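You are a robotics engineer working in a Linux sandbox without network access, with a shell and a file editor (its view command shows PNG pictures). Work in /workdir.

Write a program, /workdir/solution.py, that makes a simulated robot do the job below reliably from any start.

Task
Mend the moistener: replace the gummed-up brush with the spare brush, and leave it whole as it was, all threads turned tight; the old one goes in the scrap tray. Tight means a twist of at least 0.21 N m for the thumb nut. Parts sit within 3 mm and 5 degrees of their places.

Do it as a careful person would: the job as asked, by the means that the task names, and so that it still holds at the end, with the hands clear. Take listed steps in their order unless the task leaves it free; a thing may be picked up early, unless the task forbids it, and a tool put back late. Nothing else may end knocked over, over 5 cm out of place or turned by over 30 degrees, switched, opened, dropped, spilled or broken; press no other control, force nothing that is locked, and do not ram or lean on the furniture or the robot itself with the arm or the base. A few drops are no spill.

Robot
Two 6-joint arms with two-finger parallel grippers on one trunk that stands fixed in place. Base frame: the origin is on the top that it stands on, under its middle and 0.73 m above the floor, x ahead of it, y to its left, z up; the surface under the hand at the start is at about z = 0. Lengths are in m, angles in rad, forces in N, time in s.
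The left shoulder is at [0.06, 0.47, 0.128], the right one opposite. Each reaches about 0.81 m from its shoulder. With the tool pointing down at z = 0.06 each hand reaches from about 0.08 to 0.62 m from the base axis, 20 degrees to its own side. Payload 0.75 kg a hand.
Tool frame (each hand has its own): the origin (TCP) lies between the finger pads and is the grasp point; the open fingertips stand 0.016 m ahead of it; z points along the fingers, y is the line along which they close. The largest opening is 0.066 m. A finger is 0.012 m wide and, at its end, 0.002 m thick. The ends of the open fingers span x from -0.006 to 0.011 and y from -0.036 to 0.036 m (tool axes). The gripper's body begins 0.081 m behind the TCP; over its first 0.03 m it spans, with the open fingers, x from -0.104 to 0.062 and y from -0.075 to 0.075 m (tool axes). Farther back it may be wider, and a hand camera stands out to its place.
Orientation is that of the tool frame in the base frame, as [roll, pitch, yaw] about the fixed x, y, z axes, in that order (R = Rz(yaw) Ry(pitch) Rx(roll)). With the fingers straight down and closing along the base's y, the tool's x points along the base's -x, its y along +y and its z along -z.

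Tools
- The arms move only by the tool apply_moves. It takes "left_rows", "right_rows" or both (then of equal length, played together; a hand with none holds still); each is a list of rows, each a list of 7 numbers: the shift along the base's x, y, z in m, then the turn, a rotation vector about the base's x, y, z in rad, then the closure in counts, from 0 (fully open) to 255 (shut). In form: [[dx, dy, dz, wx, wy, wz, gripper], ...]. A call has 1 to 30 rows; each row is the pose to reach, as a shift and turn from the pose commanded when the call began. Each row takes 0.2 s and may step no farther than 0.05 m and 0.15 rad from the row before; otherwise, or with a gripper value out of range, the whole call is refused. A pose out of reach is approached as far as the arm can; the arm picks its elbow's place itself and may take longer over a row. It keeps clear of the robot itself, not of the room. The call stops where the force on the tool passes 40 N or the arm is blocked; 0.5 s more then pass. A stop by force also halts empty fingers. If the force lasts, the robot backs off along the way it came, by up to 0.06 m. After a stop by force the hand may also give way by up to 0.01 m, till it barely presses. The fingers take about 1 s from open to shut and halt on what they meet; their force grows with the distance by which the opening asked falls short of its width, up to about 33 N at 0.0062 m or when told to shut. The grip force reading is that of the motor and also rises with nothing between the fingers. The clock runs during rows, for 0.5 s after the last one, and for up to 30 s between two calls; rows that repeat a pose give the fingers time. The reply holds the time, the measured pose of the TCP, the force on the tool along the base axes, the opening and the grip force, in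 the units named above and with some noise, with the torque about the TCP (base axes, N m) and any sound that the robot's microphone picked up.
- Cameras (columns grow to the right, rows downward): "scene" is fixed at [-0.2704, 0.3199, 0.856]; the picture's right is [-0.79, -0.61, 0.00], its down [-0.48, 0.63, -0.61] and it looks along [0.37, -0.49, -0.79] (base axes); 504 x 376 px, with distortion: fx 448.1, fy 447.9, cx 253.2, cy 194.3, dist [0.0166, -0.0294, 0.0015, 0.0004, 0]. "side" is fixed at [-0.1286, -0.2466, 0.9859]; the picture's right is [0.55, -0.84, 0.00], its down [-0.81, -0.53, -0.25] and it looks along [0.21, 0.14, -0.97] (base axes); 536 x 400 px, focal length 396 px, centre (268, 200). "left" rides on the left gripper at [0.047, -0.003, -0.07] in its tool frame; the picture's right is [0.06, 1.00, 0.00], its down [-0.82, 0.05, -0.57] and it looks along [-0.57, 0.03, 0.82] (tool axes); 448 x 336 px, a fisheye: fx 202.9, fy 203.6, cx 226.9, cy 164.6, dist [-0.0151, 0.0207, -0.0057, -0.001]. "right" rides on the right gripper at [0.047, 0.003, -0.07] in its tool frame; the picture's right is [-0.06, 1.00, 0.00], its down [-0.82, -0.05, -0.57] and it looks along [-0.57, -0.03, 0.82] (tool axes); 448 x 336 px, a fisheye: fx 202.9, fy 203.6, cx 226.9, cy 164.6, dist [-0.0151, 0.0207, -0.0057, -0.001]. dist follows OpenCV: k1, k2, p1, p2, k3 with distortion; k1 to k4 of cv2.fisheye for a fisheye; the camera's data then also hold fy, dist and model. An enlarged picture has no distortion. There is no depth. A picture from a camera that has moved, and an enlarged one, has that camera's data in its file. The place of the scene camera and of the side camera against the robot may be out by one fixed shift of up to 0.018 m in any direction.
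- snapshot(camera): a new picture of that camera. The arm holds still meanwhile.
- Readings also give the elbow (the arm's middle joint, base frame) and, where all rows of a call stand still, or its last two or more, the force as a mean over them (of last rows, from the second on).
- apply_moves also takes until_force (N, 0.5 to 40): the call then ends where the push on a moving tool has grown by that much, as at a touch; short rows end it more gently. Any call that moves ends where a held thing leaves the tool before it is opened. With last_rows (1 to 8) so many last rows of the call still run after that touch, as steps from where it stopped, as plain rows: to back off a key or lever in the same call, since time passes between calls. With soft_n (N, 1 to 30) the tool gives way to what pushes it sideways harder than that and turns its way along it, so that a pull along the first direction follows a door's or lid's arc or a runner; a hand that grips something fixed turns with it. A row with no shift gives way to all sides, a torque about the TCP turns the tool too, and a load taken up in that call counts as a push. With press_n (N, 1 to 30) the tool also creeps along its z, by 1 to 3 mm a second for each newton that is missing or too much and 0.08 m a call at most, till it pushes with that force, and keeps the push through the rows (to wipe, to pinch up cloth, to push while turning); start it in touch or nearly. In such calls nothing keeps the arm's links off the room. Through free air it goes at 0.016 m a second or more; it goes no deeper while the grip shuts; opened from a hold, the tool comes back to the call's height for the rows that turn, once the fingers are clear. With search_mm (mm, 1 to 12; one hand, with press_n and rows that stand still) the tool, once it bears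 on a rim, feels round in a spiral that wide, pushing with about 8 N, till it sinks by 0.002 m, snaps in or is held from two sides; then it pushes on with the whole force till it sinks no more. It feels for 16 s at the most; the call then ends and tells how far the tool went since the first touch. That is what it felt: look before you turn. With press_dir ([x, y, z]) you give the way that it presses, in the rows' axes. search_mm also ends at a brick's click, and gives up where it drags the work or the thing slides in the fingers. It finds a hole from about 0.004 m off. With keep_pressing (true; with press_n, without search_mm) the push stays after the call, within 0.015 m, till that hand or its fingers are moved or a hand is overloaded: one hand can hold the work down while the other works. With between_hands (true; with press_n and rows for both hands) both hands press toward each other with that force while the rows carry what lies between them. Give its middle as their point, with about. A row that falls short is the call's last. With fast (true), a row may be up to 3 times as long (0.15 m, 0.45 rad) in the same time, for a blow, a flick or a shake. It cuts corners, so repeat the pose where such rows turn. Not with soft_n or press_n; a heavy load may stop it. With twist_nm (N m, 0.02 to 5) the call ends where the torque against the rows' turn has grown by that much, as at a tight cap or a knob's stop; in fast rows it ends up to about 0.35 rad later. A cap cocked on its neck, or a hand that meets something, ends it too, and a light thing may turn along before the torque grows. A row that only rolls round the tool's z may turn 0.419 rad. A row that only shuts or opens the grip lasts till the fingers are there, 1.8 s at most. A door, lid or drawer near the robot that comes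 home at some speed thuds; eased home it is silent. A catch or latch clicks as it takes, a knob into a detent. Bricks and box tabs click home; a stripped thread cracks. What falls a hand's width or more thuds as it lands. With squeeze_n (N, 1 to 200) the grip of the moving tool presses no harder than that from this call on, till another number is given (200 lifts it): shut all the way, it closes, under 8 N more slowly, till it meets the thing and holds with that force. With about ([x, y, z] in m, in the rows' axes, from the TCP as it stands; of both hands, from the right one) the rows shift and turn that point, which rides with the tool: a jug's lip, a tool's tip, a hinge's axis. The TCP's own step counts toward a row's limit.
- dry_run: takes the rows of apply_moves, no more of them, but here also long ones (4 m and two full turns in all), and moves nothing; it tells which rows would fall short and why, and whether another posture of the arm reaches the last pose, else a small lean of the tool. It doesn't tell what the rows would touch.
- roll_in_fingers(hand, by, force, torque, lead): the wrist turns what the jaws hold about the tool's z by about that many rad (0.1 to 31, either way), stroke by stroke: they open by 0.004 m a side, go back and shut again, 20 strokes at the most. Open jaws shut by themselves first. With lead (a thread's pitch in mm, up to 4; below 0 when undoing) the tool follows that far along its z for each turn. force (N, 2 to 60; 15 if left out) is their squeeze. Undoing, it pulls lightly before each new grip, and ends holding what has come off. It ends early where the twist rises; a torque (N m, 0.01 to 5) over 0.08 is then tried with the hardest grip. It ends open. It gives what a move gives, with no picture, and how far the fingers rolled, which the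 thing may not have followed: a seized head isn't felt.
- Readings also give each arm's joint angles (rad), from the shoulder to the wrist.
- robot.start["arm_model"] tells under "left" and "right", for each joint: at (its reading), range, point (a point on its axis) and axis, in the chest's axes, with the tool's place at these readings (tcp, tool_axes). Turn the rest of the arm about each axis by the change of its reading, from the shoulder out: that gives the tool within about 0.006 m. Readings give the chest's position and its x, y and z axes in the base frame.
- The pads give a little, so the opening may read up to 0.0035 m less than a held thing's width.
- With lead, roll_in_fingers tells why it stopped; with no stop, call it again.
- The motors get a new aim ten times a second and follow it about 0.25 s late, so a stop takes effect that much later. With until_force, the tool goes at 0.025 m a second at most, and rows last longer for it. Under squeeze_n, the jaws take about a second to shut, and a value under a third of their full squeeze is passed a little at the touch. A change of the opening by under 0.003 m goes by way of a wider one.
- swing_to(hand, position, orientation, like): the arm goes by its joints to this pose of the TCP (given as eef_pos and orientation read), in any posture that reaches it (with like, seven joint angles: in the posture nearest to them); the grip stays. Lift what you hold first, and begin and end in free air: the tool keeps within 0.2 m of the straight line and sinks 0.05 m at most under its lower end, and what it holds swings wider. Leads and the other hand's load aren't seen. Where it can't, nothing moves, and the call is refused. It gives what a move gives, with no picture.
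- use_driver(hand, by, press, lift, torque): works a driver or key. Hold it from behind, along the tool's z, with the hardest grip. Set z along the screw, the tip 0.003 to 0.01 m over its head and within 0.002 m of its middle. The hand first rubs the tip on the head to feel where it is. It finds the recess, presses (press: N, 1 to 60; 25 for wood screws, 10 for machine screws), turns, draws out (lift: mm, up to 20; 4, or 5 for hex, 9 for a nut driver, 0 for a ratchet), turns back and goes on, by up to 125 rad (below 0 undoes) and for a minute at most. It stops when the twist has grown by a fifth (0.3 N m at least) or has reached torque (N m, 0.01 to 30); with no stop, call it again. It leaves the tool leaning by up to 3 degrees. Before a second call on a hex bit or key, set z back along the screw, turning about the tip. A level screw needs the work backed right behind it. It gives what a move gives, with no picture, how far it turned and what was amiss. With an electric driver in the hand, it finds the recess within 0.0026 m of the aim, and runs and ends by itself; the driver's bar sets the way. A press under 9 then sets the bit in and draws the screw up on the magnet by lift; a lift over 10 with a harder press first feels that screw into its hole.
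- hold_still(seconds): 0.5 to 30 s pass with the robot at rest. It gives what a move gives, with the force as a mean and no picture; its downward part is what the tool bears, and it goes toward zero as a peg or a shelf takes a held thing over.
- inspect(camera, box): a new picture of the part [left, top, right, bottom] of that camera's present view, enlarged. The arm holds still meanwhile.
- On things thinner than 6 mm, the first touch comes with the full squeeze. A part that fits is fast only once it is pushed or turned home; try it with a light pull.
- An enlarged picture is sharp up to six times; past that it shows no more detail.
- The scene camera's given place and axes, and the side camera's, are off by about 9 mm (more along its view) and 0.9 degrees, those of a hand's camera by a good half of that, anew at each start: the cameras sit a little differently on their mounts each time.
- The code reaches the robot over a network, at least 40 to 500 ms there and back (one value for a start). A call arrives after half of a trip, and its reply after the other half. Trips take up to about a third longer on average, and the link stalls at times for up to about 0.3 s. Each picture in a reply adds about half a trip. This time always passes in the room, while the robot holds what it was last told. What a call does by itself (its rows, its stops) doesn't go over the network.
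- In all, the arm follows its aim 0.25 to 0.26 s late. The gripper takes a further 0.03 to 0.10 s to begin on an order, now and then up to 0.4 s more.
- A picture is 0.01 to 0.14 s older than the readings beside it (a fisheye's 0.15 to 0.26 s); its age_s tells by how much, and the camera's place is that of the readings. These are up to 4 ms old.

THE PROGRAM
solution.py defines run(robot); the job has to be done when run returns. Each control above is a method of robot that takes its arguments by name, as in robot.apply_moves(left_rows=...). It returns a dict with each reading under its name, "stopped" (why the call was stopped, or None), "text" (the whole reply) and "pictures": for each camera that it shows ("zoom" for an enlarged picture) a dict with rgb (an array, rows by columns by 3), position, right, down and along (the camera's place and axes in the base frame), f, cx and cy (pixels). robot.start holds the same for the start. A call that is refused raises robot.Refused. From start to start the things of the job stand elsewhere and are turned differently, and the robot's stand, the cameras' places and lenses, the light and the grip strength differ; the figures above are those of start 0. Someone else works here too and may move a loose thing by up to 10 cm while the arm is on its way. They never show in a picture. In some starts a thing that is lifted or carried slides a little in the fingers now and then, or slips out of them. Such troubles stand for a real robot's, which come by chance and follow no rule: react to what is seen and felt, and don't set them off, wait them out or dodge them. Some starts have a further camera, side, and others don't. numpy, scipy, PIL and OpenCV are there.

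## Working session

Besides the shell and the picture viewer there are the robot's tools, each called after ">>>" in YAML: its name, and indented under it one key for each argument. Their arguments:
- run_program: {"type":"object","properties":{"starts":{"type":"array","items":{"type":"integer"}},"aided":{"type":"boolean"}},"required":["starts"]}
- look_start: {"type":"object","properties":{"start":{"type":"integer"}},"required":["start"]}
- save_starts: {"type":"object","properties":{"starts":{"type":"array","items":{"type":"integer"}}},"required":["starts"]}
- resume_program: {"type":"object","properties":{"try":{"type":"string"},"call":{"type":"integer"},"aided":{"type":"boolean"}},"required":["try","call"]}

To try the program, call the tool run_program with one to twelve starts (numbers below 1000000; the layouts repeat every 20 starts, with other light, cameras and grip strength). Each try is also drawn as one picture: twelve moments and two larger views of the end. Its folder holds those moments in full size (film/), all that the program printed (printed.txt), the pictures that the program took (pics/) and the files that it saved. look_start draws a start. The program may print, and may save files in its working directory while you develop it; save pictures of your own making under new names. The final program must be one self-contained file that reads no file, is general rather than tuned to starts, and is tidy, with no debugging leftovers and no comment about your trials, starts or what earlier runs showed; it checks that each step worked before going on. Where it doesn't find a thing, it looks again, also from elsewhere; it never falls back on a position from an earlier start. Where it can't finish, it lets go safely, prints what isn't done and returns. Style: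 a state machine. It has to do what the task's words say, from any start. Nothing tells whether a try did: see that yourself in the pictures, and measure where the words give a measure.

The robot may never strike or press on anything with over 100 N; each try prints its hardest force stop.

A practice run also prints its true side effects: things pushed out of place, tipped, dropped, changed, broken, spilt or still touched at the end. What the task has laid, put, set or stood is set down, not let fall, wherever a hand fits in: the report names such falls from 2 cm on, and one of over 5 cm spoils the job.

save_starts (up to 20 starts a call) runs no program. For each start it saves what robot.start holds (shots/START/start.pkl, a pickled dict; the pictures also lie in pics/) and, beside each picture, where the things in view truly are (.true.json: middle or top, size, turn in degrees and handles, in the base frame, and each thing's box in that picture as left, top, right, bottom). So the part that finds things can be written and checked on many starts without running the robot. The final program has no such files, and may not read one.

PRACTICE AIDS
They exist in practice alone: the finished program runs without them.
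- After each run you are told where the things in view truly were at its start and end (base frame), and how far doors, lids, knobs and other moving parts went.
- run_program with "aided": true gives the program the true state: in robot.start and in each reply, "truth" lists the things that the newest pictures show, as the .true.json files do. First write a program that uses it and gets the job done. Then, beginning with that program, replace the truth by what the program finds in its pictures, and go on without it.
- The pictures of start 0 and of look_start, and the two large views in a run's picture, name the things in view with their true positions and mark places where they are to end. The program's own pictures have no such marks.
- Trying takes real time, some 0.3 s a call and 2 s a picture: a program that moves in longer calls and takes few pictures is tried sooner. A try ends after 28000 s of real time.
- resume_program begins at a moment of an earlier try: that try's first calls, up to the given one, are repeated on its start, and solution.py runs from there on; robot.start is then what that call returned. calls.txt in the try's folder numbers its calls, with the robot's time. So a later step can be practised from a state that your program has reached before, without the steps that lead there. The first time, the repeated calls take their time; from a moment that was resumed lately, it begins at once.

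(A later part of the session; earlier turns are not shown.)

```bash
cd /workdir && cat src/arm.py src/devlog.py src/inject.py src/drops1.py
```

```text
# ---------------------------------------------------------------- one arm

class Setback(Exception):
    """A step did not work and may be tried again."""


class Dropped(Exception):
    """What a hand held has left it."""


class Arm:
    """An arm that is steered by where its hand truly is: the readings plus joint offsets learnt from its camera."""
    SAG = np.array([0.0, -0.014, -0.011, 0.0, -0.001, 0.0])        # command minus reading, friction aside
    PLAY = np.array([0.002, 0.019, 0.006, 0.002, 0.002, 0.002])    # how far a moving joint trails its command
    STICK = np.array([0.005, 0.030, 0.016, 0.007, 0.010, 0.008])   # the most that a resting joint does

    def __init__(self, robot, name):
        start = robot.start
        self.robot, self.name, self.side = robot, name, 1 if name == 'left' else -1
        self.chain = Chain(start['arm_model'][name], frame(start['chest position'], np.array(start['chest axes']).T))
        self.joints = self.chain.at.copy()
        self.offset = np.zeros(6)
        self.trail = np.zeros(6)
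        self.command = self.joints + self.SAG
        self.closure = 0
        self.load_width = 0.0
        self.read(start)
        self.mount = self.given_mount = inv(self.chain.forward(self.joints)) @ View(start['pictures'][name]).pose
        self.mount_merit = 0.0

    def read(self, reply):
        name = self.name
        turn = Rotation.from_euler('xyz', reply[name + '_orientation']).as_matrix()
        guess = np.array(reply[name + '_joint angles'])[Chain.JOINTS]
        joints, found = self.chain.inverse(frame(reply[name + '_eef_pos'], turn), guess)
        self.joints = joints if found and np.abs(joints - guess).max() < 0.02 else guess
        self.width = reply[name + '_gripper_width']
        self.force = np.array(reply.get(name + '_mean force', reply[name + '_force']))

    @property
    def pose(self):
        return self.chain.forward(self.joints + self.offset)

    @property
    def camera(self):
        return self.pose @ self.mount

    def correct(self, camera):
        """Learn the joint offsets from the camera's true pose."""
        pose = camera @ inv(self.mount)
        for _ in range(4):
            now, J = self.chain.forward(self.joints + self.offset, True)
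            J, error = J * np.array([1, 1, 1, 0.1, 0.1, 0.1])[:, None], difference(pose, now) * [1, 1, 1, 0.1, 0.1, 0.1]
            self.offset = self.offset + np.linalg.solve(J.T @ J + 2e-5 * np.eye(6), J.T @ error)

    def solve(self, pose, near=None):
        """Readings at which the hand truly has the pose, and whether it can be reached."""
        joints, found = self.chain.inverse(pose, (self.joints if near is None else near) + self.offset)
        return joints - self.offset, found

    def posture(self, pose):
        """Readings at which the hand has the pose, with the wrist rolled either way; None if there are none."""
        for roll in (self.joints[5], 0.0, -2.0, 2.0):
            joints, found = self.solve(pose, np.r_[self.joints[:5], roll])
            if found:
                return joints
        return None

    def play(self, rows, push=False, sliding=None, **options):
        """Send rows and keep track of the commanded pose. With push, a joint that lags is taken to press on something."""
        reply = self.robot.apply_moves(**{self.name + '_rows': [[*map(float, row), self.closure] for row in rows]}, **options)
        joints, command, origin = self.joints, self.command, self.chain.forward(self.command)
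        for row in rows:
            command = self.chain.inverse(moved(origin, np.asarray(row)), command)[0]
        self.read(reply)
        self.trail = self.trail + (command - self.command) - (self.joints - joints)
        self.command = command
        if sliding is not None:
            self.trail = np.where((self.joints - joints) * np.sign(sliding) > 0.0015, sliding, self.trail)
        if reply['stopped']:
            self.trail = np.zeros(6)
            self.command = self.joints + self.SAG
        elif not push:
            self.trail = np.clip(self.trail, -self.PLAY, self.PLAY)
            self.command = self.joints + self.SAG + np.clip(command - self.joints - self.SAG, -self.STICK, self.STICK)
        if self.load_width and (self.width < 0.7 * self.load_width or 'left the tool' in (reply['stopped'] or '')):
            width, self.load_width = self.load_width, 0.0
            self.grip(width + 0.007)
            raise Dropped()
        return reply

    def follow(self, poses, **options):
        """Play one row for each pose, leading each joint by what its friction will take."""
        origin = self.chain.forward(self.command)
        rows, joints, trail = [], self.joints, self.trail
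        for pose in poses:
            goal = self.solve(pose, joints)[0]
            trail = np.clip(trail + (goal - joints) * self.PLAY / 0.002, -self.PLAY, self.PLAY)
            joints = goal
            rows.append(difference(self.chain.forward(self.command + goal - self.joints + trail - self.trail), origin))
        return self.play(self.within_limits(rows), sliding=trail, **options)

    def roll(self, angle, rise=0.0, stride=0.4, **options):
        """Turn the wrist about the tool's own axis, counterclockwise seen from above, after a shift upward."""
        axis = -self.chain.forward(self.command)[:3, 2]
        count = int(np.ceil(abs(angle) / stride))
        rows = [np.r_[0, 0, rise, axis * angle * k / count] for k in range(0 if rise else 1, count + 1)]
        return self.play(rows + rows[-1:], **options)

    @staticmethod
    def within_limits(rows):
        limited, last = [], np.zeros(6)
        for row in rows:
            step = row - last
            parts = int(np.ceil(max(np.linalg.norm(step[:3]) / 0.045, np.linalg.norm(step[3:]) / 0.14, 1e-9)))
            limited += [last + step * (k + 1) / parts for k in range(parts)]
            last = row
        return limited

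    def line(self, goal, stride=0.025, **options):
        """Go straight to a pose, by stride metres a row."""
        start = self.pose
        step = difference(goal, start)
        count = int(np.ceil(max(np.linalg.norm(step[:3]) / stride, np.linalg.norm(step[3:]) / 0.11, 1e-9)))
        return self.trace([moved(start, step * (k + 1) / count) for k in range(count)], **options)

    def route(self, goal, bow, stride=0.03):
        """Poses along the way to a goal, bowed aside by a share of its length, with the wrist turning as its joints allow."""
        start, joints = self.pose, self.posture(goal)
        if joints is None:
            raise Setback(f'a place is out of reach of the {self.name} hand')
        shift, turn = goal[:3, 3] - start[:3, 3], joints - self.joints
        length, aside = np.linalg.norm(shift) * np.hypot(1, np.pi * bow), bow * np.cross([0, 0, 1], shift)
        count = int(np.ceil(max(length / stride, np.abs(turn).sum() / 0.2, np.abs(turn).max() / 0.11, 1e-9)))
        return [frame(start[:3, 3] + share * shift + np.sin(np.pi * share) * aside,
                      self.chain.forward(self.joints + self.offset + share * turn)[:3, :3]) for share in np.arange(count + 1) / count]

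    def trace(self, poses, **options):
        for first in range(0, len(poses), 14):
            reply = self.follow(poses[first:first + 14], **options)
            if reply['stopped']:
                break
        return reply

    def miss(self, goal, point=PAD):
        """How far a point of the hand is from its goal, sideways and in height, and how far the hand is turned."""
        error = apply(goal, point) - apply(self.pose, point)
        return np.linalg.norm(error[:2]), abs(error[2]), np.linalg.norm(difference(goal, self.pose)[3:])

    def settle(self, goal, within=(0.0006, 0.0015, 0.01), point=PAD, tries=8):
        for _ in range(tries):
            if (np.array(self.miss(goal, point)) < within).all():
                return True
            self.line(goal, 0.012)
        return bool((np.array(self.miss(goal, point)) < within).all())

    def feel(self, goal, way=(0, 0, -1), step=0.004):
        """Go on to a goal along a way, step by step, until something resists; returns the distance left."""
        way = np.asarray(way, float)
        distance = lambda: (apply(goal, PAD) - apply(self.pose, PAD)) @ way
        left = aim = distance()
        push = 0.0
        while left > 0.001 and left - aim < 0.011:
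            pace = step if push < 11 else 0.4 * step
            aim = max(min(aim, left) - pace, 0.0) if aim > 0 else aim - min(left, pace)
            stopped = self.follow([frame(-aim * way) @ goal], push=True)['stopped']
            before, left, push = left, distance(), -self.force @ way
            trace('feel', left * 1000, aim * 1000, (apply(self.pose, PAD) - apply(goal, PAD) + left * way) * 1000, self.force, stopped or '')  # DEV
            if stopped or push > 16 or (push > 10 and before - left < 0.3 * pace):
                self.follow([self.pose], push=True)
                break
        return left

    def grip(self, width, **options):
        self.closure = int(np.clip(round(255 * (1 - width / OPENING)), 0, 255))
        self.play([np.zeros(6)], push=True, **options)
        return self.width

    def snapshot(self):
        return View(self.robot.snapshot(camera=self.name)['pictures'][self.name], self.camera)

    def zoom(self, whole, points, widest=0.8):
        """An enlarged part of the whole picture, round points given in the camera's axes."""
        points = np.asarray(points)
        flat = np.clip(points[:, :2] / np.maximum(points[:, 2:], 1e-3), -widest, widest)
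        low, high = flat.min(0), flat.max(0)
        half = np.maximum(0.58 * (high - low), 0.1)
        ends = np.c_[[(low + high) / 2 - half, (low + high) / 2 + half], [1, 1]]
        box = np.clip(whole.project(ends), 0, [whole.width - 1, whole.height - 1]).round().astype(int)
        return View(self.robot.inspect(camera=self.name, box=box.ravel().tolist())['pictures']['zoom'], self.camera, whole)

    def fingers(self):
        return finger_pair(self.width, FINGER_MASK, 'hidden'), inv(self.mount)

    def calibrate(self):
        """Find where the camera sits on its mount, from the open fingertips; returns how clearly they showed, 0 to 1."""
        given, whole = inv(self.given_mount), self.snapshot()
        views = [whole, self.zoom(whole, apply(given, [[x, y, TIP] for x in (-0.02, 0.02) for y in (-0.055, 0.055)]))]
        fits = [refine([whole], FINGERTIPS, pose, [], [0.008] * 3 + [0.004] * 3, (8, 5, 3), given)
                for depth in np.linspace(-0.036, 0.036, 13) for pose in seek(whole, FINGERTIPS, frame([0, 0, depth]) @ given, 0.02, [0.0], 1, PAD)]
        best = max(fits, key=lambda fit: fit[1] + Outline(whole, FINGERTIPS, fit[0]).backlit(fit[0]))[0]
        pose, agreement = refine(views, FINGERTIPS, best, [], [0.008] * 3 + [0.003] * 3, (4, 3, 2), given)
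        merit = (agreement + Outline(whole, FINGERTIPS, pose).backlit(pose)) / 2
        trace('calibrate', self.name, agreement, difference(pose, given) * 1000, merit)  # DEV
        if merit > self.mount_merit:
            self.mount, self.mount_merit = inv(pose), merit
        return merit

import pickle, time, os
np.set_printoptions(precision=4, suppress=True, linewidth=220)
DEV = dict(f=None, t0=time.time(), robot=None)
INJECT = {}
class Logged:
    def __init__(s, robot):
        s._r = robot; s.start = robot.start; s.Refused = robot.Refused; s.n = 0
        s._f = open('log.pkl', 'wb'); s.note('start', {}, robot.start); s.truth = {}
    def note(s, name, k, r):
        r = dict(r)
        if s.n and r.get('pictures'):
            r['pictures'] = {c: {a: b for a, b in p.items() if a != 'rgb'} for c, p in r['pictures'].items()}
        pickle.dump((name, k, r), s._f); s._f.flush()
    def __getattr__(s, name):
        def call(**k):
            r = getattr(s._r, name)(**k); s.n += 1; s.note(name, k, r)
            if name == 'snapshot': s.truth = {t['name']: t for t in r.get('truth') or []}
            return r
        return call
def fmt(x):
    if isinstance(x, np.ndarray): return str(x.round(1 if np.abs(x).max() > 1 else 3))
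    if isinstance(x, float): return '%.3g' % x
    return str(x)
def trace(*a):
    if DEV['f'] is None: DEV['f'] = open('trace.txt', 'w')
    print(DEV['robot'].n if DEV['robot'] else '', ' '.join(fmt(x) for x in a), file=DEV['f'], flush=True)
def record(job, arm, things, views, solids, prior, pose, scene, doubt, span, agreement):
    t = job.robot.truth.get(things[0].name)
    if t and span == -1: trace('     truth', t.get('centre'), t.get('yaw'), t.get('tilt'))
    pack = lambda solids: [(s.corners.astype(np.float32), s.material, s.trust) for s in solids]
    with open('meas.pkl', 'ab') as f:
        pickle.dump(dict(n=job.robot.n, state=DEV.get('state'), arm=arm.name, camera=arm.camera, things=[t.name for t in things], held=things[0].host is arm, nviews=len(views),
                         solids=pack(solids), prior=prior, pose=pose, scene=[(pack(s), p) for s, p in scene], doubt=doubt, span=span, agreement=agreement), f)
def freeze(x, memo):
    if isinstance(x, Logged): return ('@robot',)
    if isinstance(x, Hold): return ('@hold', list(x))
    if isinstance(x, Counter): return ('@counter', [(freeze(k, memo), v) for k, v in x.items()])
    if type(x).__name__ in globals() and hasattr(x, '__dict__') and isinstance(globals()[type(x).__name__], type) and type(x).__module__ == Logged.__module__:
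        if id(x) in memo: return ('@ref', id(x))
        memo.add(id(x))
        return ('@obj', type(x).__name__, id(x), {k: freeze(v, memo) for k, v in x.__dict__.items() if k not in ('log', 'sights', 'holds', 'fly', 'trace')})
    if isinstance(x, dict): return {k: freeze(v, memo) for k, v in x.items() if k != 'pictures'}
    if isinstance(x, list): return [freeze(v, memo) for v in x]
    if isinstance(x, tuple): return ('@tuple', [freeze(v, memo) for v in x])
    return x
def thaw(x, robot, memo):
    if isinstance(x, tuple):
        if x[0] == '@robot': return robot
        if x[0] == '@hold': return Hold(*x[1])
        if x[0] == '@counter': return Counter({thaw(k, robot, memo): v for k, v in x[1]})
        if x[0] == '@ref': return memo[x[1]]
        if x[0] == '@tuple': return tuple(thaw(v, robot, memo) for v in x[1])
        o = memo[x[2]] = object.__new__(globals()[x[1]])
        o.__dict__.update({k: thaw(v, robot, memo) for k, v in x[3].items()}); return o
    if isinstance(x, dict): return {k: thaw(v, robot, memo) for k, v in x.items()}
    if isinstance(x, list): return [thaw(v, robot, memo) for v in x]
    return x
def checkpoint(job, state):
    if state == 'plan': return
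    DEV['state'] = state
    name = state + ('_' + job.subject.name.split()[-1 if job.subject.name[:2] not in ('sp', 'gu') else 0] if job.subject else '')
    pickle.dump((job.robot.n, state, freeze(job, set())), open('cp_%04d_%s.pkl' % (job.robot.n, name), 'wb'))
    trace('==', name, 'real %d' % (time.time() - DEV['t0']), 'cpu %d' % time.process_time())
def restore(path, robot):
    n, state, things = pickle.load(open(path, 'rb'))
    job, fresh = thaw(things, robot, {}), Bench()
    for a, b in zip(job.bench.things, fresh.things): a.holds, a.levels, a.rests = b.holds, b.levels, b.rests
    job.sights = [None]
    return n, state, job
def dev_run(robot):
    robot = DEV['robot'] = Logged(robot)
    if RESUME:
        robot.n, state, job = restore(RESUME, robot)
        robot.start = dict(robot.start, pictures={'scene': None, 'side': None})
    else:
        job, state = Job(robot), 'survey'
    dev_hook(job)
    job.run(state)
    print('calls', robot.n, 'real %d' % (time.time() - DEV['t0']), {(k[0], k[1].name if k[1] else ''): v for k, v in job.visits.items() if v > 1})
def dev_hook(job): pass
RESUME = None

LAYOUTS = {0: [0.062, -0.277], 1: [0.299, -0.267], 2: [0.358, -0.159], 3: [0.296, -0.219], 4: [0.192, -0.26], 5: [0.203, -0.16], 6: [0.192, -0.208], 7: [0.17, -0.204], 8: [0.143, -0.182], 9: [0.057, -0.248], 10: [0.186, -0.348], 11: [0.414, -0.087], 12: [0.128, -0.17], 13: [0.328, -0.235], 14: [0.144, -0.13], 15: [0.105, -0.088], 16: [0.353, -0.229], 17: [0.308, -0.21], 18: [0.294, -0.211], 19: [0.288, -0.233]}
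def dev_hook(job):
    spare = [t['centre'][:2] for t in job.robot.start['truth'] if t['name'] == 'spare brush'][0]
    layout = min(LAYOUTS, key=lambda s: np.linalg.norm(np.subtract(LAYOUTS[s], spare)))
    todo = list(DROPS.get(layout, ()))
    if NO_SIDE: job.robot.start = dict(job.robot.start, pictures={k: v for k, v in job.robot.start['pictures'].items() if k != 'side'})
    fly = job.fly
    def flying(arm, goal):
        thing = job.held()
        if not (todo and thing and thing.host is arm and thing is getattr(job.bench, todo[0][0]) and DEV['state'] == todo[0][1]):
            return fly(arm, goal)
        what = todo.pop(0)
        def tracing(poses, **k):
            if sys._getframe(1).f_code.co_name != 'fly':
                return Arm.trace(arm, poses, **k)
            del arm.trace
            n = int(round(what[2] * len(poses)))
            if n: arm.trace(poses[:n], **k)
            print('INJECT', what, 'at call', job.robot.n, arm.pose[:3, 3].round(3)); trace('INJECT', what)
            wide = int(255 * (1 - (arm.width + 0.008) / OPENING))
            job.robot.apply_moves(**{arm.name + '_rows': [[0] * 6 + [wide]]})
            return arm.play([np.zeros(6)])
        arm.trace = tracing
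        return fly(arm, goal)
    job.fly = flying
import sys
NO_SIDE = False
DROPS = {0: [('nut','park',0.0)], 1: [('nut','park',0.6)], 2: [('plate','park',0.0)], 3: [('plate','park',0.35)],
         4: [('old','scrap',0.0)], 5: [('old','scrap',0.5)], 6: [('spare','seat',0.0)], 7: [('spare','seat',0.6)],
         8: [('spare','seat',1.0)], 9: [('plate','seat',0.7)], 10: [('nut','seat',1.0)], 11: [('old','scrap',0.8)]}
```

```bash
cd /workdir && sed -n 1,310p src/job.py
```

```text
# ---------------------------------------------------------------- looking and moving

class Worker:
    """Both arms and the cameras, with the skills of looking, reaching, taking and laying down."""
    LOOKOUTS = [(0.22, 0.08), (0.22, 0.25), (0.24, 0.42)]      # for the left hand; mirrored for the right one

    def __init__(self, robot):
        self.robot, self.bench = robot, Bench()
        self.arms = [Arm(robot, 'left'), Arm(robot, 'right')]
        self.resting = []
        self.uses = Counter()                                  # of each thing, arm and hold

    def held(self):
        return next((thing for thing in self.bench.parts if thing.host in self.arms), None)

    def measure(self, arm, things, guess, doubt, span=0.012, stray=None, detail=0.0):
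        """The motion that takes some things from where they are thought to be to where the arm's camera sees them, or
        None. They are sought within span across the view, or as far as stray along and about the axes of guess, a frame
        that rides with them; doubt is given in these axes too, and detail is a radius round its origin to enlarge."""
        solids = [solid for thing in things for solid in placed(thing.solids + thing.trim * (len(things) == 1), inv(guess) @ thing.pose)]
        prior, whole = inv(arm.camera) @ guess, arm.snapshot()
        scene = [arm.fingers()] + self.bench.scene(arm.camera, things)
        if stray is None:
            starts = [(start, (8, 6, 4, 3)) for start in [prior] + seek(whole, solids, prior, span, (-0.06, 0, 0.06))]
        else:
            starts = [(start, (5, 3)) for start in scatter(whole, solids, prior, scene, stray)]
        starts.append((prior, (5, 3)))
        merit = lambda fit: fit[1] - 0.025 * np.linalg.norm(difference(inv(prior) @ fit[0], np.eye(4)) / doubt)
        rough = [refine([whole], solids, start, scene, doubt, reaches) for start, reaches in starts]
        parts = [corners(solids)] + ([detail * np.vstack([np.eye(3), -np.eye(3)])] if detail else [])
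        views = [whole] + [arm.zoom(whole, apply(max(rough, key=merit)[0], points)) for points in parts]
        fits = [refine(views, solids, fit[0], scene, doubt, (4, 3, 2), start[0]) for fit, start in zip(rough, starts)]
        pose, agreement = max(fits, key=merit)
        trace('saw', things[0].name, agreement, (inv(prior) @ pose)[:3, 3] * 1000, rotvec(inv(prior) @ pose) * 1000)  # DEV
        record(self, arm, things, views, solids, prior, pose, scene, doubt, span, agreement)  # DEV
        return arm.camera @ pose @ inv(guess) if agreement > GOOD_FIT else None

    def sight_moistener(self, arm, point, doubt=0.01, span=0.012, detail=0.0):
        """Set the arm's idea of where its hand is by the moistener, which is fixed to the bench; returns whether seen."""
        tub = self.bench.tub
        doubts = [doubt] * 3 + [0.01 + 2 * doubt] * 3
        change = self.measure(arm, self.bench.group(tub), frame(point, tub.pose[:3, :3]), doubts, span, detail=detail)
        if change is not None:
            arm.correct(inv(change) @ arm.camera)
        return change is not None

    def sight(self, arm, thing, span=0.012):
        """Look at a thing that no hand holds, together with what it sits in. If it is not there, it is lost."""
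        root, middle = thing.root, apply(thing.pose, thing.middle)
        if root is self.bench.tub:
            if not self.sight_moistener(arm, middle, span=span):
                raise Setback('the moistener does not look as it should')
            return
        leeway = 0.02 if tilt(root.pose) < 0.1 else 0.05
        change = self.measure(arm, self.bench.group(root), frame(middle), [0.01] * 3 + [leeway, leeway, 0.1], span)
        if change is None:
            root.lose()
            raise Setback(f'the {root.name} is not where it was')
        root.put(change @ root.pose)

    def sight_held(self, thing):
        """See how a thing sits in the fingers now."""
        arm = thing.host
        change = self.measure(arm, [thing], backed(arm.pose @ frame(PAD), 0.006), [0.004, 0.001, 0.005, 0.012, 0.05, 0.015],
                              stray=[0.01, 0, 0.011, 0, 0.12, 0])
        if change is not None:
            thing.put(change @ thing.pose, arm)

    def strain(self, arm, hand):
        """How ill a pose suits an arm: near the end of a joint's range, the pole or a bulky thing, or far over on the other side."""
        joints = arm.posture(hand)
        if joints is None:
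            return np.inf
        room = np.minimum(joints - arm.chain.range[:, 0], arm.chain.range[:, 1] - joints)
        pole = np.linalg.norm(apply(hand, PALM)[:, :2], axis=1).min()
        return (np.maximum([0.1, 0.1, 0.65, 1.4, 0.15, 0.5] - room, 0) @ [5, 5, 4, 2, 3, 2] + 3 * max(0.6 - joints[4], 0)
                + 0.02 * abs(joints[5]) + 30 * max(0.075 - pole, 0) + 2 * max(-arm.side * hand[1, 3] - 0.1, 0)
                + 3 * self.bench.intrusion([hand], PALM))

    def bulk(self, arm):
        """Points of a hand and its load, in the tool's axes."""
        return np.vstack([hand_cloud(arm.width)] + [apply(thing.place, thing.cloud) for thing in self.bench.parts if thing.host is arm])

    def heights(self, arm, hands):
        """How high the hand must be at each of some poses for it and its load to pass over everything."""
        load = [thing for thing in self.bench.parts if thing.host is arm]
        relief = ndimage.maximum_filter(self.bench.relief(load), 5)
        points, hands = apply_all(np.array(hands), self.bulk(arm)), np.array(hands)
        return hands[:, 2, 3] + (self.bench.at(relief, points) - points[..., 2]).max(0) + (0.018 if load else 0.035)

    def fly(self, arm, goal):
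        """Go to a pose, round bulky things and no higher than it takes to pass over everything on the way."""
        routes = [(arm.route(goal, bow), bow) for bow in (0.0, 0.2, -0.2, 0.4, -0.4)]
        route = min((option for option in routes if not option[1] or self.strain(arm, option[0][len(option[0]) // 2]) < 1.0),
                    key=lambda option: self.bench.intrusion(option[0], self.bulk(arm)) + 0.06 * abs(option[1]))[0]
        heights = ndimage.maximum_filter1d(self.heights(arm, route), 5)
        route = [raised(hand, max(height - hand[2, 3], 0)) for hand, height in zip(route, heights)]
        stopped = route[0][2, 3] > arm.pose[2, 3] + 0.008 and arm.line(route[0], 0.015)['stopped']
        stopped = stopped or arm.trace(route[1:])['stopped']
        if stopped or (arm.miss(goal)[1] > 0.008 and arm.line(goal, 0.015)['stopped']):
            raise Setback(f'the {arm.name} hand met something on its way')
        if np.linalg.norm(arm.miss(goal)[:2]) > 0.03:
            raise Setback(f'the {arm.name} hand fell short of its goal')

    def rest(self, arm):
        if arm not in self.resting:
            self.fly(arm, hand_pose([0.24, arm.side * 0.36, 0.22], -arm.side * 0.6))
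            self.resting.append(arm)

    def cross(self, arm, goal):
        """Send one hand to a pose, with the other one out of its way."""
        self.resting = [other for other in self.resting if other is not arm]
        for other in self.arms:
            if other is not arm:
                self.rest(other)
        self.fly(arm, goal)

    def usable_arms(self):
        return [self.held().host] if self.held() else self.arms

    def hover(self, point, height, heading=0.0, arms=None):
        """Bring a hand about a height over a point, facing along or against heading if that suits; returns its arm."""
        options = []
        for arm in arms or self.usable_arms():
            toward = np.array([0.22, arm.side * 0.15]) - point[:2]
            choices = [(turn, shift) for turn in np.arange(8) * np.pi / 4 for shift in (0.0, 0.05, 0.1)]
            hands = [hand_pose([*(point[:2] + shift * unit(toward)), point[2] + height], heading + turn) for turn, shift in choices]
            for (turn, shift), hand, least in zip(choices, hands, self.heights(arm, hands)):
                rise = max(least - hand[2, 3], 0)
                options.append((0.4 * abs(np.sin(turn)) + 8 * shift + 5 * rise + self.strain(arm, raised(hand, rise)), arm, raised(hand, rise)))
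        _, arm, hand = min(options, key=lambda option: option[0])
        self.cross(arm, hand)
        if not self.held():
            arm.grip(OPENING)
        return arm

    def lookouts(self, arm):
        """Sights of the arm's half of the bench."""
        for x, y in self.LOOKOUTS:
            self.cross(arm, hand_pose([x, arm.side * y, 0.2], -arm.side * np.pi / 2))
            yield arm.snapshot(), [arm.fingers()]

    def fixed_sights(self):
        for camera in ('scene', 'side'):
            if camera in self.robot.start['pictures']:
                yield View(self.robot.snapshot(camera=camera)['pictures'][camera]), []

    def sights_for(self, thing):
        """Sights in which to seek a thing: from over where it last was, by the fixed cameras, then from all round."""
        for heading in (0.0, np.pi / 2) if thing.last_seen is not None else ():
            arm = self.hover(np.r_[thing.last_seen[:2], 0.0], 0.19, heading)
            yield arm.snapshot(), [arm.fingers()]
        for arm in () if self.held() else self.arms:
            self.rest(arm)
        yield from self.fixed_sights()
        for arm in self.usable_arms():
            yield from self.lookouts(arm)

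    def candidates(self, thing, solids, sight, allowed, looseness=0.03):
        """Poses at which a sight seems to show a thing, each with its merit and its looseness, the best first."""
        view, fingers = sight
        scene = fingers + self.bench.scene(view.pose)
        ways = [(thing.rests[:1], (0.0,), looseness)]
        if thing in self.bench.parts:
            ways = [(thing.rests, (0.0, 0.04), looseness), (ASKEW, (0.0, 0.02, 0.04), 0.16)]
        found = [(pose, merit - 0.6 * loose, loose) for tips, levels, loose in ways
                 for pose, merit in hunt(view, solids, thing.mark, thing.turns(tips), levels, loose, scene, allowed)]
        return sorted(found, key=lambda item: -item[1])

    def opening(self, thing, pose, hold):
        """The opening that leaves the fingers most room on their way to a hold on a thing at a pose; None if there is none."""
        lowest, options = thing.lowest(pose), []
        for spare in (0.007, 0.01, 0.014, 0.018):
            width = min(hold.width + spare, OPENING)
            points = np.vstack([apply(backed(pose @ hold.pose, back), hand_cloud(width)) for back in (0.0, 0.02, 0.05)])
            room = self.bench.clearance(points, thing, lowest if lowest < 0.012 else 0.0)
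            options.append((min(room, spare / 2) + 0.1 * spare, room, width))
        _, room, width = max(options)
        return width if room > 0.0005 else None

    def upright_first(self, hold, places):
        """Those of some places, each a pose and a cost, at which a hold keeps the hand steep, at a cost for its lean."""
        leans = [np.pi - tilt(pose @ hold.pose) for pose, _ in places]
        return sorted(((pose, cost + 0.5 * (lean + lean ** 2)) for (pose, cost), lean in zip(places, leans) if lean < 1.0),
                      key=lambda place: place[1])

    def easiest(self, arm, thing, hold, places, bound=np.inf):
        """Of some places, the one at which an arm has a hold most easily, and the cost; None if it passes bound."""
        best = None
        for pose, cost in self.upright_first(hold, places):
            if cost < bound and self.opening(thing, pose, hold):
                hand = pose @ hold.pose
                cost += self.strain(arm, hand)
                cost += self.strain(arm, raised(hand, 0.08)) if cost < bound else 0.0
                if cost < bound:
                    best, bound = pose, cost
        return best, bound

    def choose(self, thing, places):
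        """The arm, the hold and the place with which a thing is moved most easily."""
        if thing.host in self.arms:
            arm = thing.host
            hold = Hold(inv(thing.place), arm.width, 0.0)
            place = self.easiest(arm, thing, hold, places)[0]
            if place is None:
                self.let_down(thing)
                raise Setback(f'the {thing.name} cannot be laid down as it is held')
            return arm, hold, place
        starts, best, bound = [(thing.pose @ twin, 0.0) for twin in thing.twins], None, np.inf
        for index, hold in enumerate(thing.holds):
            ends = self.upright_first(hold, places)
            for arm in self.arms if ends else ():
                cost = hold.cost + 0.4 * max(self.uses[thing.name, arm.name, index] - 1, 0)
                start, start_cost = self.easiest(arm, thing, hold, starts, bound - cost - ends[0][1])
                if start is not None:
                    place, place_cost = self.easiest(arm, thing, hold, places, bound - cost - start_cost)
                    if place is not None:
                        best, bound = (arm, index, start, place), cost + start_cost + place_cost
        if best is None:
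            raise Setback(f'no hand can move the {thing.name} from where it lies')
        arm, index, start, place = best
        trace('chose', thing.name, arm.name, index, bound, place[:3, 3], heading_of(place), tilt(place))  # DEV
        thing.put(start, thing.host)
        self.uses[thing.name, arm.name, index] += 1
        return arm, thing.holds[index], place

    def take(self, arm, thing, hold):
        """Grasp a thing, unless it is held already, and lift it clear."""
        if thing.host is arm:
            return
        hand = lambda back: backed(thing.pose @ hold.pose, back)
        self.cross(arm, hand(0.075))
        arm.grip(self.opening(thing, thing.pose, hold))
        self.sight(arm, thing, 0.025)
        arm.line(hand(0.04), 0.012)
        self.sight(arm, thing)
        arm.settle(hand(0.036), (0.001, 0.004, 0.015), tries=4)
        if arm.feel(hand(0.0), hand(0.0)[:3, 2]) > 0.003 or abs(arm.grip(0.0, squeeze_n=200) - hold.width) > 0.004:
            arm.grip(self.opening(thing, thing.pose, hold) or hold.width + 0.007)
            arm.line(hand(0.05), 0.012)
            if thing.root is not self.bench.tub:
                thing.root.lose()
            raise Setback(f'the fingers missed the {thing.name}')
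        pad = frame(PAD)
        miss = inv(arm.pose @ pad) @ hand(0.0) @ pad
        thing.host, thing.place = arm, pad @ frame(miss[:3, 3] * [1, 0, 1], rot(rotvec(miss) * [0, 1, 0])) @ inv(hold.pose @ pad)
        arm.load_width = hold.width
        trace('took', thing.name, arm.width, miss[:3, 3] * 1000, rotvec(miss) * 1000)  # DEV
        if not self.lift(thing):
            self.let_go(thing)
            thing.lose()
            raise Setback(f'the {thing.name} does not come free')

    def lift(self, thing):
        """Draw a held thing straight up until it is clear of everything; returns whether it came."""
        arm = thing.host
        start = arm.pose
        if arm.feel(raised(start, 0.012), (0, 0, 1), 0.006) > 0.006:
            return False
        height = max(self.heights(arm, [start])[0] - start[2, 3], 0.025)
        for level in sorted({0.025, height}):
            arm.line(raised(start, level), 0.008)
        self.sight_held(thing)
        return True

    def let_go(self, thing):
        arm, pose = thing.host, thing.pose
        width = self.opening(thing, pose, Hold(inv(thing.place), arm.width, 0.0)) or min(arm.width + 0.007, OPENING)
        thing.put(pose)
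        arm.load_width = 0.0
        arm.grip(width)
        arm.line(backed(arm.pose, 0.045), 0.012)

    def let_down(self, thing):
        """Lower a held thing on whatever lies below it, and leave it there."""
        thing.host.feel(raised(thing.host.pose, -thing.lowest(thing.pose) - 0.02))
        self.let_go(thing)
        thing.lose()

    def set_down(self, thing, place):
        arm = thing.host
        self.cross(arm, raised(place, 0.022) @ inv(thing.place))
        self.sight_held(thing)
        left = arm.feel(raised(place, -0.02) @ inv(thing.place)) - 0.02
        trace('set down', left * 1000)  # DEV
        self.let_go(thing)
        if left > 0.012:
            thing.lose()


# ---------------------------------------------------------------- the job

class Job(Worker):
    """The state machine. Each state is a method that returns the name of the next one."""
    STROKE = np.radians(300)
    NUDGES = 0.0012 * np.array([[0, 0], [0, 0], [1, 0], [-1, 0], [0, 1], [0, -1], [1.5, 1.5], [-1.5, -1.5], [1.5, -1.5], [-1.5, 1.5]])
    TRIES = 8

    def __init__(self, robot):
        super().__init__(robot)
        self.subject, self.gummed, self.sights, self.tight = None, None, [], False
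        self.visits = Counter()

    def run(self, state='survey'):
        while state:
            checkpoint(self, state)  # DEV
            try:
                state = getattr(self, state)()
            except Dropped:
```

```bash
cd /workdir && sed -n 310,620p src/job.py
```

```text
            except Dropped:
                print(f'The {self.held().name} slipped from the fingers.')
                self.held().lose()
                state = 'plan'
            except (Setback, self.robot.Refused) as reason:
                print(f'Setback in {state}: {reason}.')
                state = 'plan'

    def left_to_do(self):
        bench = self.bench
        steps = [(bench.old.host is bench.tray, 'the gummed-up brush is not in the scrap tray'),
                 (bench.spare.host is bench.tub, 'the spare brush is not in the moistener'),
                 (bench.plate.host is bench.tub, 'the keeper plate is not on'), (self.tight, 'the thumb nut is not tight')]
        return [words for done, words in steps if not done]

    def next_step(self):
        bench, held = self.bench, self.held()
        tub, nut, plate, old, spare = bench.tub, bench.nut, bench.plate, bench.old, bench.spare
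        if not self.sights:
            return 'survey', None
        if tub.pose is not None and old.seat is None:
            return 'sweep', None
        for thing in [tub, bench.tray] + bench.parts:
            if thing.pose is None:
                return 'search', thing.root
        if held:
            return 'scrap' if held is old else 'park', held
        for thing in (nut, spare, plate):
            if bench.in_the_way(thing):
                return 'park', thing
        if old.host is not bench.tray or spare.host is not tub:
            if nut.host is tub:
                return 'undo_nut', nut
            if plate.host is tub:
                return 'park', plate
            return ('seat', spare) if old.host is bench.tray else ('scrap', old)
        for thing in (plate, nut):
            if thing.host is not tub:
                return 'seat', thing
        return ('finish', None) if self.tight else ('tighten', nut)

    def plan(self):
        """Choose the next step from how things stand, unless it has been tried too often."""
        step = state, self.subject = self.next_step()
        self.visits[step] += 1
        return state if self.visits[step] <= self.TRIES else 'finish'

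    def survey(self):
        for arm in self.arms:
            self.rest(arm)
            arm.grip(OPENING)
            if arm.calibrate() < 0.72 and not any(arm.calibrate() >= 0.72 for _ in self.lookouts(arm)) and arm.mount_merit < GOOD_FIT:
                raise Setback(f'the {arm.name} camera does not show the fingertips')
            self.rest(arm)
        self.sights = list(self.fixed_sights())
        self.bench.chart(self.sights)
        return 'plan'

    def search(self):
        bench, thing, tried = self.bench, self.subject, []
        solids = thing.solids + [solid for other in bench.group(thing)[1:] for solid in placed(other.solids, other.place)]
        reachable = lambda place: -0.05 < place[0] < 0.55 and abs(place[1]) < 0.62
        for sight in self.sights_for(thing):
            for rough, merit, _ in self.candidates(thing, solids, sight, reachable)[:4]:
                middle = apply(rough, thing.middle)
                trace('candidate', thing.name, merit, middle, heading_of(rough), tilt(rough))  # DEV
                if merit > 0.2 and all(np.linalg.norm(middle - other) > 0.05 for other in tried):
                    tried.append(middle)
                    if self.confirm(thing, solids, rough):
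                        return 'plan'
        if thing is bench.stand and thing.last_seen is not None:
            bench.spare.put(None)
        raise Setback(f'the {thing.name} is not to be seen')

    def confirm(self, thing, solids, rough):
        """Look closely where a thing seems to be, and take it as found if it is there."""
        bench, middle = self.bench, apply(rough, thing.middle)
        arm = self.hover(middle, 0.11, heading_of(rough))
        whole, fingers = arm.snapshot(), [arm.fingers()]
        near = lambda place: np.linalg.norm(place[:2] - middle[:2]) < 0.12
        looseness = 0.08 if thing is bench.tub else 0.03
        found = self.candidates(thing, solids, (whole, fingers), near, looseness)[:4]
        if not found:
            return False
        views = [whole, arm.zoom(whole, apply(inv(arm.camera) @ found[0][0], 1.2 * corners(solids) - 0.2 * thing.middle))]
        if thing in bench.parts:
            found += self.candidates(thing, solids, (views[1], fingers), near)[:4]
        scene, fits = fingers + bench.scene(arm.camera), []
        for (start, merit, loose), reaches in product(found, [(4, 3, 2), (10, 7, 4, 3, 2)]):
            pose, agreement = refine(views, solids + thing.trim, inv(arm.camera) @ start, scene, [0.01] * 3 + [loose, loose, 0.1],
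                                     reaches, pivot=thing.middle)
            sunk = 0.0 if thing is bench.tub else max(-0.012 - thing.lowest(arm.camera @ pose), 0.0)
            fits.append((agreement + 0.5 * (merit - 0.6 * loose) - 15 * sunk, agreement - 8 * sunk, arm.camera @ pose))
        _, agreement, pose = max(fits, key=lambda fit: fit[0])
        trace('confirm', thing.name, agreement, apply(pose, thing.middle), heading_of(pose), tilt(pose), [(round(f[0], 2), round(tilt(f[2]), 2)) for f in fits])  # DEV
        record(self, arm, [thing], views, solids, inv(arm.camera) @ rough, inv(arm.camera) @ pose, scene, None, -1, agreement)  # DEV
        if agreement < GOOD_FIT:
            return False
        thing.put(pose)
        if thing is bench.tub:
            self.anchor(arm, heading_of(rough), views[1])
        elif thing in bench.parts:
            bench.sort_in(thing)
        elif thing.last_seen is None:
            self.sights.append((whole, fingers))
        if thing.last_seen is None:
            bench.chart(self.sights)
        return True

    def anchor(self, arm, heading, view):
        """Level the moistener's pose, by which the arms are set from now on, and tell its darkest brush."""
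        bench, seen = self.bench, self.bench.tub.pose
        tops = apply_all(np.array([inv(arm.camera) @ brush.pose for brush in bench.brushes]),
                         np.linspace([0, -0.025, 0.069], [0, 0.025, 0.069], 15))
        self.gummed = bench.brushes[np.median(view.sample(view.log, view.project(tops)).mean(-1), 0).argmin()]
        self.gummed.solids = GUMMED_BRUSH
        level = frame(rotation=yawed(heading))
        bench.tub.put(frame([*(arm.pose[:3, 3] + apply(level, -apply(inv(seen), arm.pose[:3, 3])))[:2], 0.0]) @ level)
        arm.correct(bench.tub.pose @ inv(seen) @ arm.camera)

    def sweep(self):
        """Set both arms by the moistener, and map the bench from their cameras."""
        bench, sights = self.bench, []
        middle = apply(bench.tub.pose, bench.tub.middle)
        for arm in sorted(self.arms, key=lambda arm: arm in self.resting):
            self.hover(middle, 0.11, heading_of(bench.tub.pose), [arm])
            if not self.sight_moistener(arm, middle, 0.03, 0.035):
                raise Setback('the moistener does not look as it should')
            sights += [(arm.snapshot(), [arm.fingers()]), *self.lookouts(arm)]
        bench.old.put(self.gummed.pose, bench.tub)
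        bench.old.seat = bench.spare.seat = self.gummed.place
        self.gummed.put(None)
        self.sights = sights
        bench.chart(sights)
        return 'plan'

    def park(self):
        """Lay a part on the bare bench: upright and facing as on its seat if the hand can, else as near to that as it can."""
        thing, places = self.subject, []
        for rest, rest_cost in zip(thing.rests, (0.0, 4.0, 10.0)):
            for yaw in circle(8):
                turn = self.bench.tub.pose[:3, :3] @ yaw @ rest
                places += [(pose, cost + rest_cost + 0.15 * abs(heading_of(yaw))) for pose, cost in self.bench.spots(thing, turn)]
        arm, hold, place = self.choose(thing, places)
        self.take(arm, thing, hold)
        self.set_down(thing, place)
        if tilt(place) > 0.1 and thing.pose is not None:
            thing.lose()
        return 'plan'

    def scrap(self):
        old, tray = self.bench.old, self.bench.tray
        places = [(tray.pose @ old.resting(yaw @ rest, (0, 0, FLOOR_Z)), 0.2 * abs(yaw[1, 0]) + 0.3 * tilt(rest))
                  for rest in old.rests + [rest.T for rest in old.rests[1:]] for yaw in circle(4)]
        arm, hold, place = self.choose(old, places)
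        place = inv(tray.pose) @ place
        self.take(arm, old, hold)
        self.cross(arm, raised(tray.pose @ place, 0.055) @ inv(old.place))
        self.sight(arm, tray, 0.025)
        self.set_down(old, tray.pose @ place)
        if old.pose is not None:
            self.bench.sort_in(old)
        return 'plan'

    def seat(self):
        """Fetch a part and fit it into the moistener, having first looked at its seat with the empty hand."""
        thing, tub = self.subject, self.bench.tub
        arm, hold, place = self.choose(thing, [(tub.pose @ thing.seat @ twin, 0.0) for twin in thing.twins])
        self.cross(arm, raised(place, 0.055) @ hold.pose)
        arm.grip(OPENING)
        if not self.sight_moistener(arm, place[:3, 3], span=0.025):
            raise Setback('the moistener does not look as it should')
        self.take(arm, thing, hold)
        self.cross(arm, raised(place, thing.levels[0]) @ inv(thing.place))
        if not any(self.insert(thing, frame([*nudge, 0]) @ place) for nudge in self.NUDGES):
            raise Setback(f'the {thing.name} does not go in')
        self.let_go(thing)
        thing.put(place)
        self.review(arm, thing)
        return 'plan'

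    def insert(self, thing, place):
        """Lower a held part on its seat, looking again on the way. If it catches, draw it back and return False."""
        arm = thing.host
        hand = lambda level: raised(place, level) @ inv(thing.place)
        for level in thing.levels:
            if arm.feel(hand(level)) > 0.004:
                break
            self.sight_moistener(arm, place[:3, 3], 0.005, detail=0.015 if thing is self.bench.nut else 0.0)
            self.sight_held(thing)
            arm.settle(hand(level - 0.002), (0.0007, 0.003, 0.012), thing.place[:3, 3], 4)
        else:
            arm.feel(hand(-0.008))
        self.sight_held(thing)
        trace('inserted', difference(thing.pose, place) * 1000)  # DEV
        if thing.pose[2, 3] < place[2, 3] + 0.0065:
            return True
        arm.line(raised(arm.pose, 0.012), 0.004)
        arm.line(hand(thing.levels[0] + 0.012), 0.008)
        return False

    def review(self, arm, thing):
        """See whether a part that has been let go sits on its seat."""
        middle = apply(thing.pose, thing.middle)
        self.sight_moistener(arm, middle, 0.005)
        change = self.measure(arm, [thing], frame(middle, thing.pose[:3, :3]), [0.004] * 3 + [0.1, 0.03, 0.03],
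                              stray=[0, 0.012, 0.012, 0.4, 0, 0])
        if change is None:
            return thing.lose()
        thing.put(change @ thing.pose)
        self.bench.sort_in(thing)

    def stroke_start(self, arm, height, sense):
        """The pose over the stud from which the wrist can roll a whole stroke; sense is 1 to undo and -1 to tighten."""
        hand = frame(apply(self.bench.tub.pose, [0, STUD_Y, height]), pointing_down(0.0))
        joints = arm.posture(hand)
        if joints is None:
            raise Setback(f'the stud is out of reach of the {arm.name} hand')
        return hand @ frame(rotation=yawed(sense * self.STROKE / 2 - joints[5]))

    def come_to_nut(self, sense):
        """Bring the hand that suits best over the thumb nut, ready for a stroke; returns its arm."""
        top = apply(self.bench.nut.pose, [0, 0, 0.02])
        arm = min(self.arms, key=lambda arm: self.strain(arm, hand_pose(top, 0.0)) - arm.side * top[1])
        self.cross(arm, self.stroke_start(arm, 0.13, sense))
        arm.grip(0.045)
        self.sight(arm, self.bench.nut, 0.025)
        arm.line(self.stroke_start(arm, 0.105, sense), 0.012)
        self.sight_moistener(arm, top, 0.005, detail=0.02)
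        return arm

    def stroke(self, arm, sense, squeeze, **options):
        """Take the nut anew, turn it by a stroke and note how far it has gone; returns whether the stroke was stopped."""
        nut = self.bench.nut
        if arm.width < 0.035:
            arm.grip(0.04)
            arm.roll(arm.joints[5] - sense * self.STROKE / 2)
        arm.settle(self.stroke_start(arm, nut.place[2, 3] + 0.032, sense), (0.001, 0.0015, 0.015), tries=4)
        width, before = arm.grip(0.0, squeeze_n=squeeze), arm.joints[5]
        if abs(width - NUT_HOLDS[0].width) > 0.0035:
            self.leave_nut(arm)
            nut.lose()
            raise Setback('the fingers missed the thumb nut')
        stopped = arm.roll(sense * self.STROKE, push=True, **options)['stopped']
        nut.place[2, 3] = np.clip(nut.place[2, 3] + LEAD * (before - arm.joints[5]) / (2 * np.pi), NUT_Z, NUT_Z + THREAD)
        trace('stroke', before - arm.joints[5], width, nut.place[2, 3] * 1000, stopped or '')  # DEV
        return bool(stopped)

    def leave_nut(self, arm):
        arm.grip(0.045)
        arm.line(raised(arm.pose, 0.035), 0.012)

    def undo_nut(self):
        nut, tub = self.bench.nut, self.bench.tub
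        self.tight = False
        arm = self.come_to_nut(1)
        for _ in range(14):
            if self.stroke(arm, 1, 200):
                break
            if nut.place[2, 3] >= NUT_Z + THREAD:
                place = nut.place
                nut.host, nut.place = arm, frame([0, 0, arm.pose[2, 3] - place[2, 3]], pointing_down(0.0))
                arm.load_width = arm.width
                if self.lift(nut):
                    return 'plan'
                nut.host, nut.place, arm.load_width = tub, place, 0.0
        self.leave_nut(arm)
        raise Setback('the thumb nut does not come off')

    def tighten(self):
        """Run the nut down with a light grip until it bears, then twist it home with the hardest one."""
        nut = self.bench.nut
        arm = self.come_to_nut(-1)
        bears = any(self.stroke(arm, -1, 10, rise=-0.002, twist_nm=0.12) for _ in range(11))
        twisted = False
        if bears and nut.place[2, 3] < NUT_Z + 0.003:
            arm.grip(0.04)
            arm.roll(arm.joints[5] + 0.5)
            arm.settle(frame(apply(nut.pose, [0, 0, 0.031]), arm.pose[:3, :3]), (0.001, 0.0015, 0.015), tries=3)
            arm.grip(0.0, squeeze_n=200)
            reply = arm.roll(-0.8, stride=0.03, push=True, twist_nm=0.32)
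            twisted = 'torque' in (reply['stopped'] or '')
            trace('twist', reply['stopped'], reply[arm.name + '_moment'], arm.width)  # DEV
        self.leave_nut(arm)
        change = self.measure(arm, [nut], frame(apply(nut.pose, nut.middle)), [0.001, 0.001, 0.004] + [0.01] * 3,
                              stray=[0, 0, 0.009, 0, 0, 0])
        if change is not None:
            nut.place[2, 3] = np.clip((change @ nut.pose)[2, 3], NUT_Z, NUT_Z + THREAD)
        self.tight = twisted and nut.place[2, 3] < NUT_Z + 0.004
        if not self.tight and (not bears or self.visits['tighten', nut] % 3 == 0):
            return 'undo_nut'
        return 'plan'

    def finish(self):
        """Leave nothing in the hands, take them out of the way and tell what is not done."""
        steps = [lambda: self.let_down(self.held())] if self.held() else []
        for step in steps + [lambda arm=arm: self.rest(arm) for arm in self.arms]:
            try:
                step()
            except (Setback, Dropped, self.robot.Refused) as reason:
                print(f'Setback in finish: {reason}.')
        print('Not done: ' + '; '.join(self.left_to_do()) + '.' if self.left_to_do() else 'The moistener is mended.')


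def run(robot):
    return dev_run(robot)  # DEV
    Job(robot).run()
```

```bash
cd /workdir && ls runs | tail -30 | tr '\n' ' '; for i in 0 1 2 3 4 5 6 7 8 9 10 11; do echo "--- $i"; grep -v '^$' runs/020_start$i/printed.txt | cut -c1-170 | awk '!s[$0]++' | head -9; done; cat smoke.py
```

```text
017_start1 017_start14 017_start15 017_start2 017_start6 017_start7 018_start10 018_start11 018_start12 018_start13 018_start16 018_start17 018_start18 018_start19 018_start3 018_start5 018_start8 018_start9 020_start0 020_start1 020_start10 020_start11 020_start2 020_start3 020_start4 020_start5 020_start6 020_start7 020_start8 020_start9 --- 0
INJECT ('nut', 'park', 0.0) at call 111 [ 0.181 -0.127  0.111]
The thumb nut slipped from the fingers.
Setback in undo_nut: the thumb nut does not come off.
The moistener is mended.
calls 534 real 1237 {('undo_nut', 'thumb nut'): 3, ('park', 'thumb nut'): 2}
--- 1
INJECT ('nut', 'park', 0.6) at call 129 [ 0.224 -0.129  0.095]
The thumb nut slipped from the fingers.
Setback in park: no hand can move the thumb nut from where it lies.
Not done: the gummed-up brush is not in the scrap tray; the spare brush is not in the moistener; the thumb nut is not tight.
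calls 145 real 472 {('park', 'thumb nut'): 9}
--- 2
INJECT ('plate', 'park', 0.0) at call 155 [0.248 0.109 0.125]
The keeper plate slipped from the fingers.
Setback in search: the left hand met something on its way.
The moistener is mended.
calls 604 real 1314 {('park', 'keeper plate'): 2, ('search', 'keeper plate'): 3, ('seat', 'keeper plate'): 2}
--- 3
Setback in search: the brush stand is not to be seen.
INJECT ('plate', 'park', 0.35) at call 204 [0.245 0.149 0.131]
The keeper plate slipped from the fingers.
The moistener is mended.
calls 574 real 1348 {('search', 'brush stand'): 2, ('park', 'keeper plate'): 2}
--- 4
INJECT ('old', 'scrap', 0.0) at call 210 [ 0.297 -0.106  0.153]
The gummed-up brush slipped from the fingers.
Setback in scrap: the gummed-up brush is not where it was.
The moistener is mended.
calls 580 real 1337 {('scrap', 'gummed-up brush'): 3, ('search', 'gummed-up brush'): 2}
--- 5
INJECT ('old', 'scrap', 0.5) at call 202 [0.237 0.141 0.156]
The gummed-up brush slipped from the fingers.
Setback in scrap: the gummed-up brush is not where it was.
Setback in seat: the spare brush does not go in.
The moistener is mended.
calls 889 real 1827 {('scrap', 'gummed-up brush'): 3, ('search', 'gummed-up brush'): 2, ('seat', 'spare brush'): 2}
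--- 6
INJECT ('spare', 'seat', 0.0) at call 244 [ 0.198 -0.208  0.093]
The spare brush slipped from the fingers.
Setback in seat: the keeper plate does not go in.
Setback in seat: the keeper plate is not where it was.
solution.py:597: RuntimeWarning: invalid value encountered in divide
  score /= max(score.max(), 0.1 * len(skin[0]) * skin[2] * (evidence.view.focal[0] / distance) ** 2)
Not done: the keeper plate is not on; the thumb nut is not tight.
calls 1908 real 3407 {('park', 'keeper plate'): 8, ('seat', 'spare brush'): 2, ('seat', 'keeper plate'): 9}
--- 7
INJECT ('spare', 'seat', 0.6) at call 244 [ 0.237 -0.084  0.143]
The spare brush slipped from the fingers.
The moistener is mended.
calls 582 real 1349 {('seat', 'spare brush'): 2}
--- 8
INJECT ('spare', 'seat', 1.0) at call 250 [ 0.282 -0.056  0.143]
The spare brush slipped from the fingers.
Setback in park: no hand can move the spare brush from where it lies.
Not done: the spare brush is not in the moistener; the keeper plate is not on; the thumb nut is not tight.
calls 262 real 679 {('park', 'spare brush'): 9}
--- 9
INJECT ('plate', 'seat', 0.7) at call 325 [ 0.217 -0.138  0.12 ]
Setback in seat: the right hand fell short of its goal.
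The moistener is mended.
calls 552 real 1141 {('park', 'keeper plate'): 2, ('seat', 'keeper plate'): 2}
--- 10
INJECT ('nut', 'seat', 1.0) at call 406 [ 0.193 -0.178  0.133]
The thumb nut slipped from the fingers.
Setback in park: no hand can move the thumb nut from where it lies.
Not done: the thumb nut is not tight.
calls 417 real 1060 {('park', 'thumb nut'): 9}
--- 11
INJECT ('old', 'scrap', 0.8) at call 203 [0.282 0.235 0.123]
The gummed-up brush slipped from the fingers.
The moistener is mended.
calls 499 real 1295 {}
# replays the pictures of an earlier run into solution.py until its calls differ in kind
import sys,os,runpy,pickle,glob,numpy as np
from PIL import Image
sys.path.insert(0,'/workdir')
from dev import readlog
run=os.path.abspath(sys.argv[1]); L=readlog(run)
files=sorted((f for f in glob.glob(run+'/pics/*.png') if not os.path.basename(f).startswith('000')),key=lambda f:int(os.path.basename(f).split('_')[0]))
files=dict(zip([i for i,x in enumerate(L) if x[0] in('snapshot','inspect')],files))
class Done(BaseException): pass
class R:
    start=L[0][2]; n=0
    class Refused(Exception): pass
    def __getattr__(s,name):
        def call(**k):
            j=R.n+1
            if name=='apply_moves' and L[j][0]!=name: return L[max(i for i in range(j) if L[i][0]==name)][2]
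            while L[j][0]!=name: j+=1
            R.n=j; r=L[j][2]
            if j>int(sys.argv[2]): raise Done()
            if j in files:
                for c in r['pictures']: r['pictures'][c]['rgb']=np.array(Image.open(files[j]).convert('RGB'))
            return r
        return call
os.makedirs('/tmp/smoke',exist_ok=True); os.chdir('/tmp/smoke')
try: runpy.run_path('/workdir/solution.py')['run'](R())
except Done: print('ok to',R.n)
```

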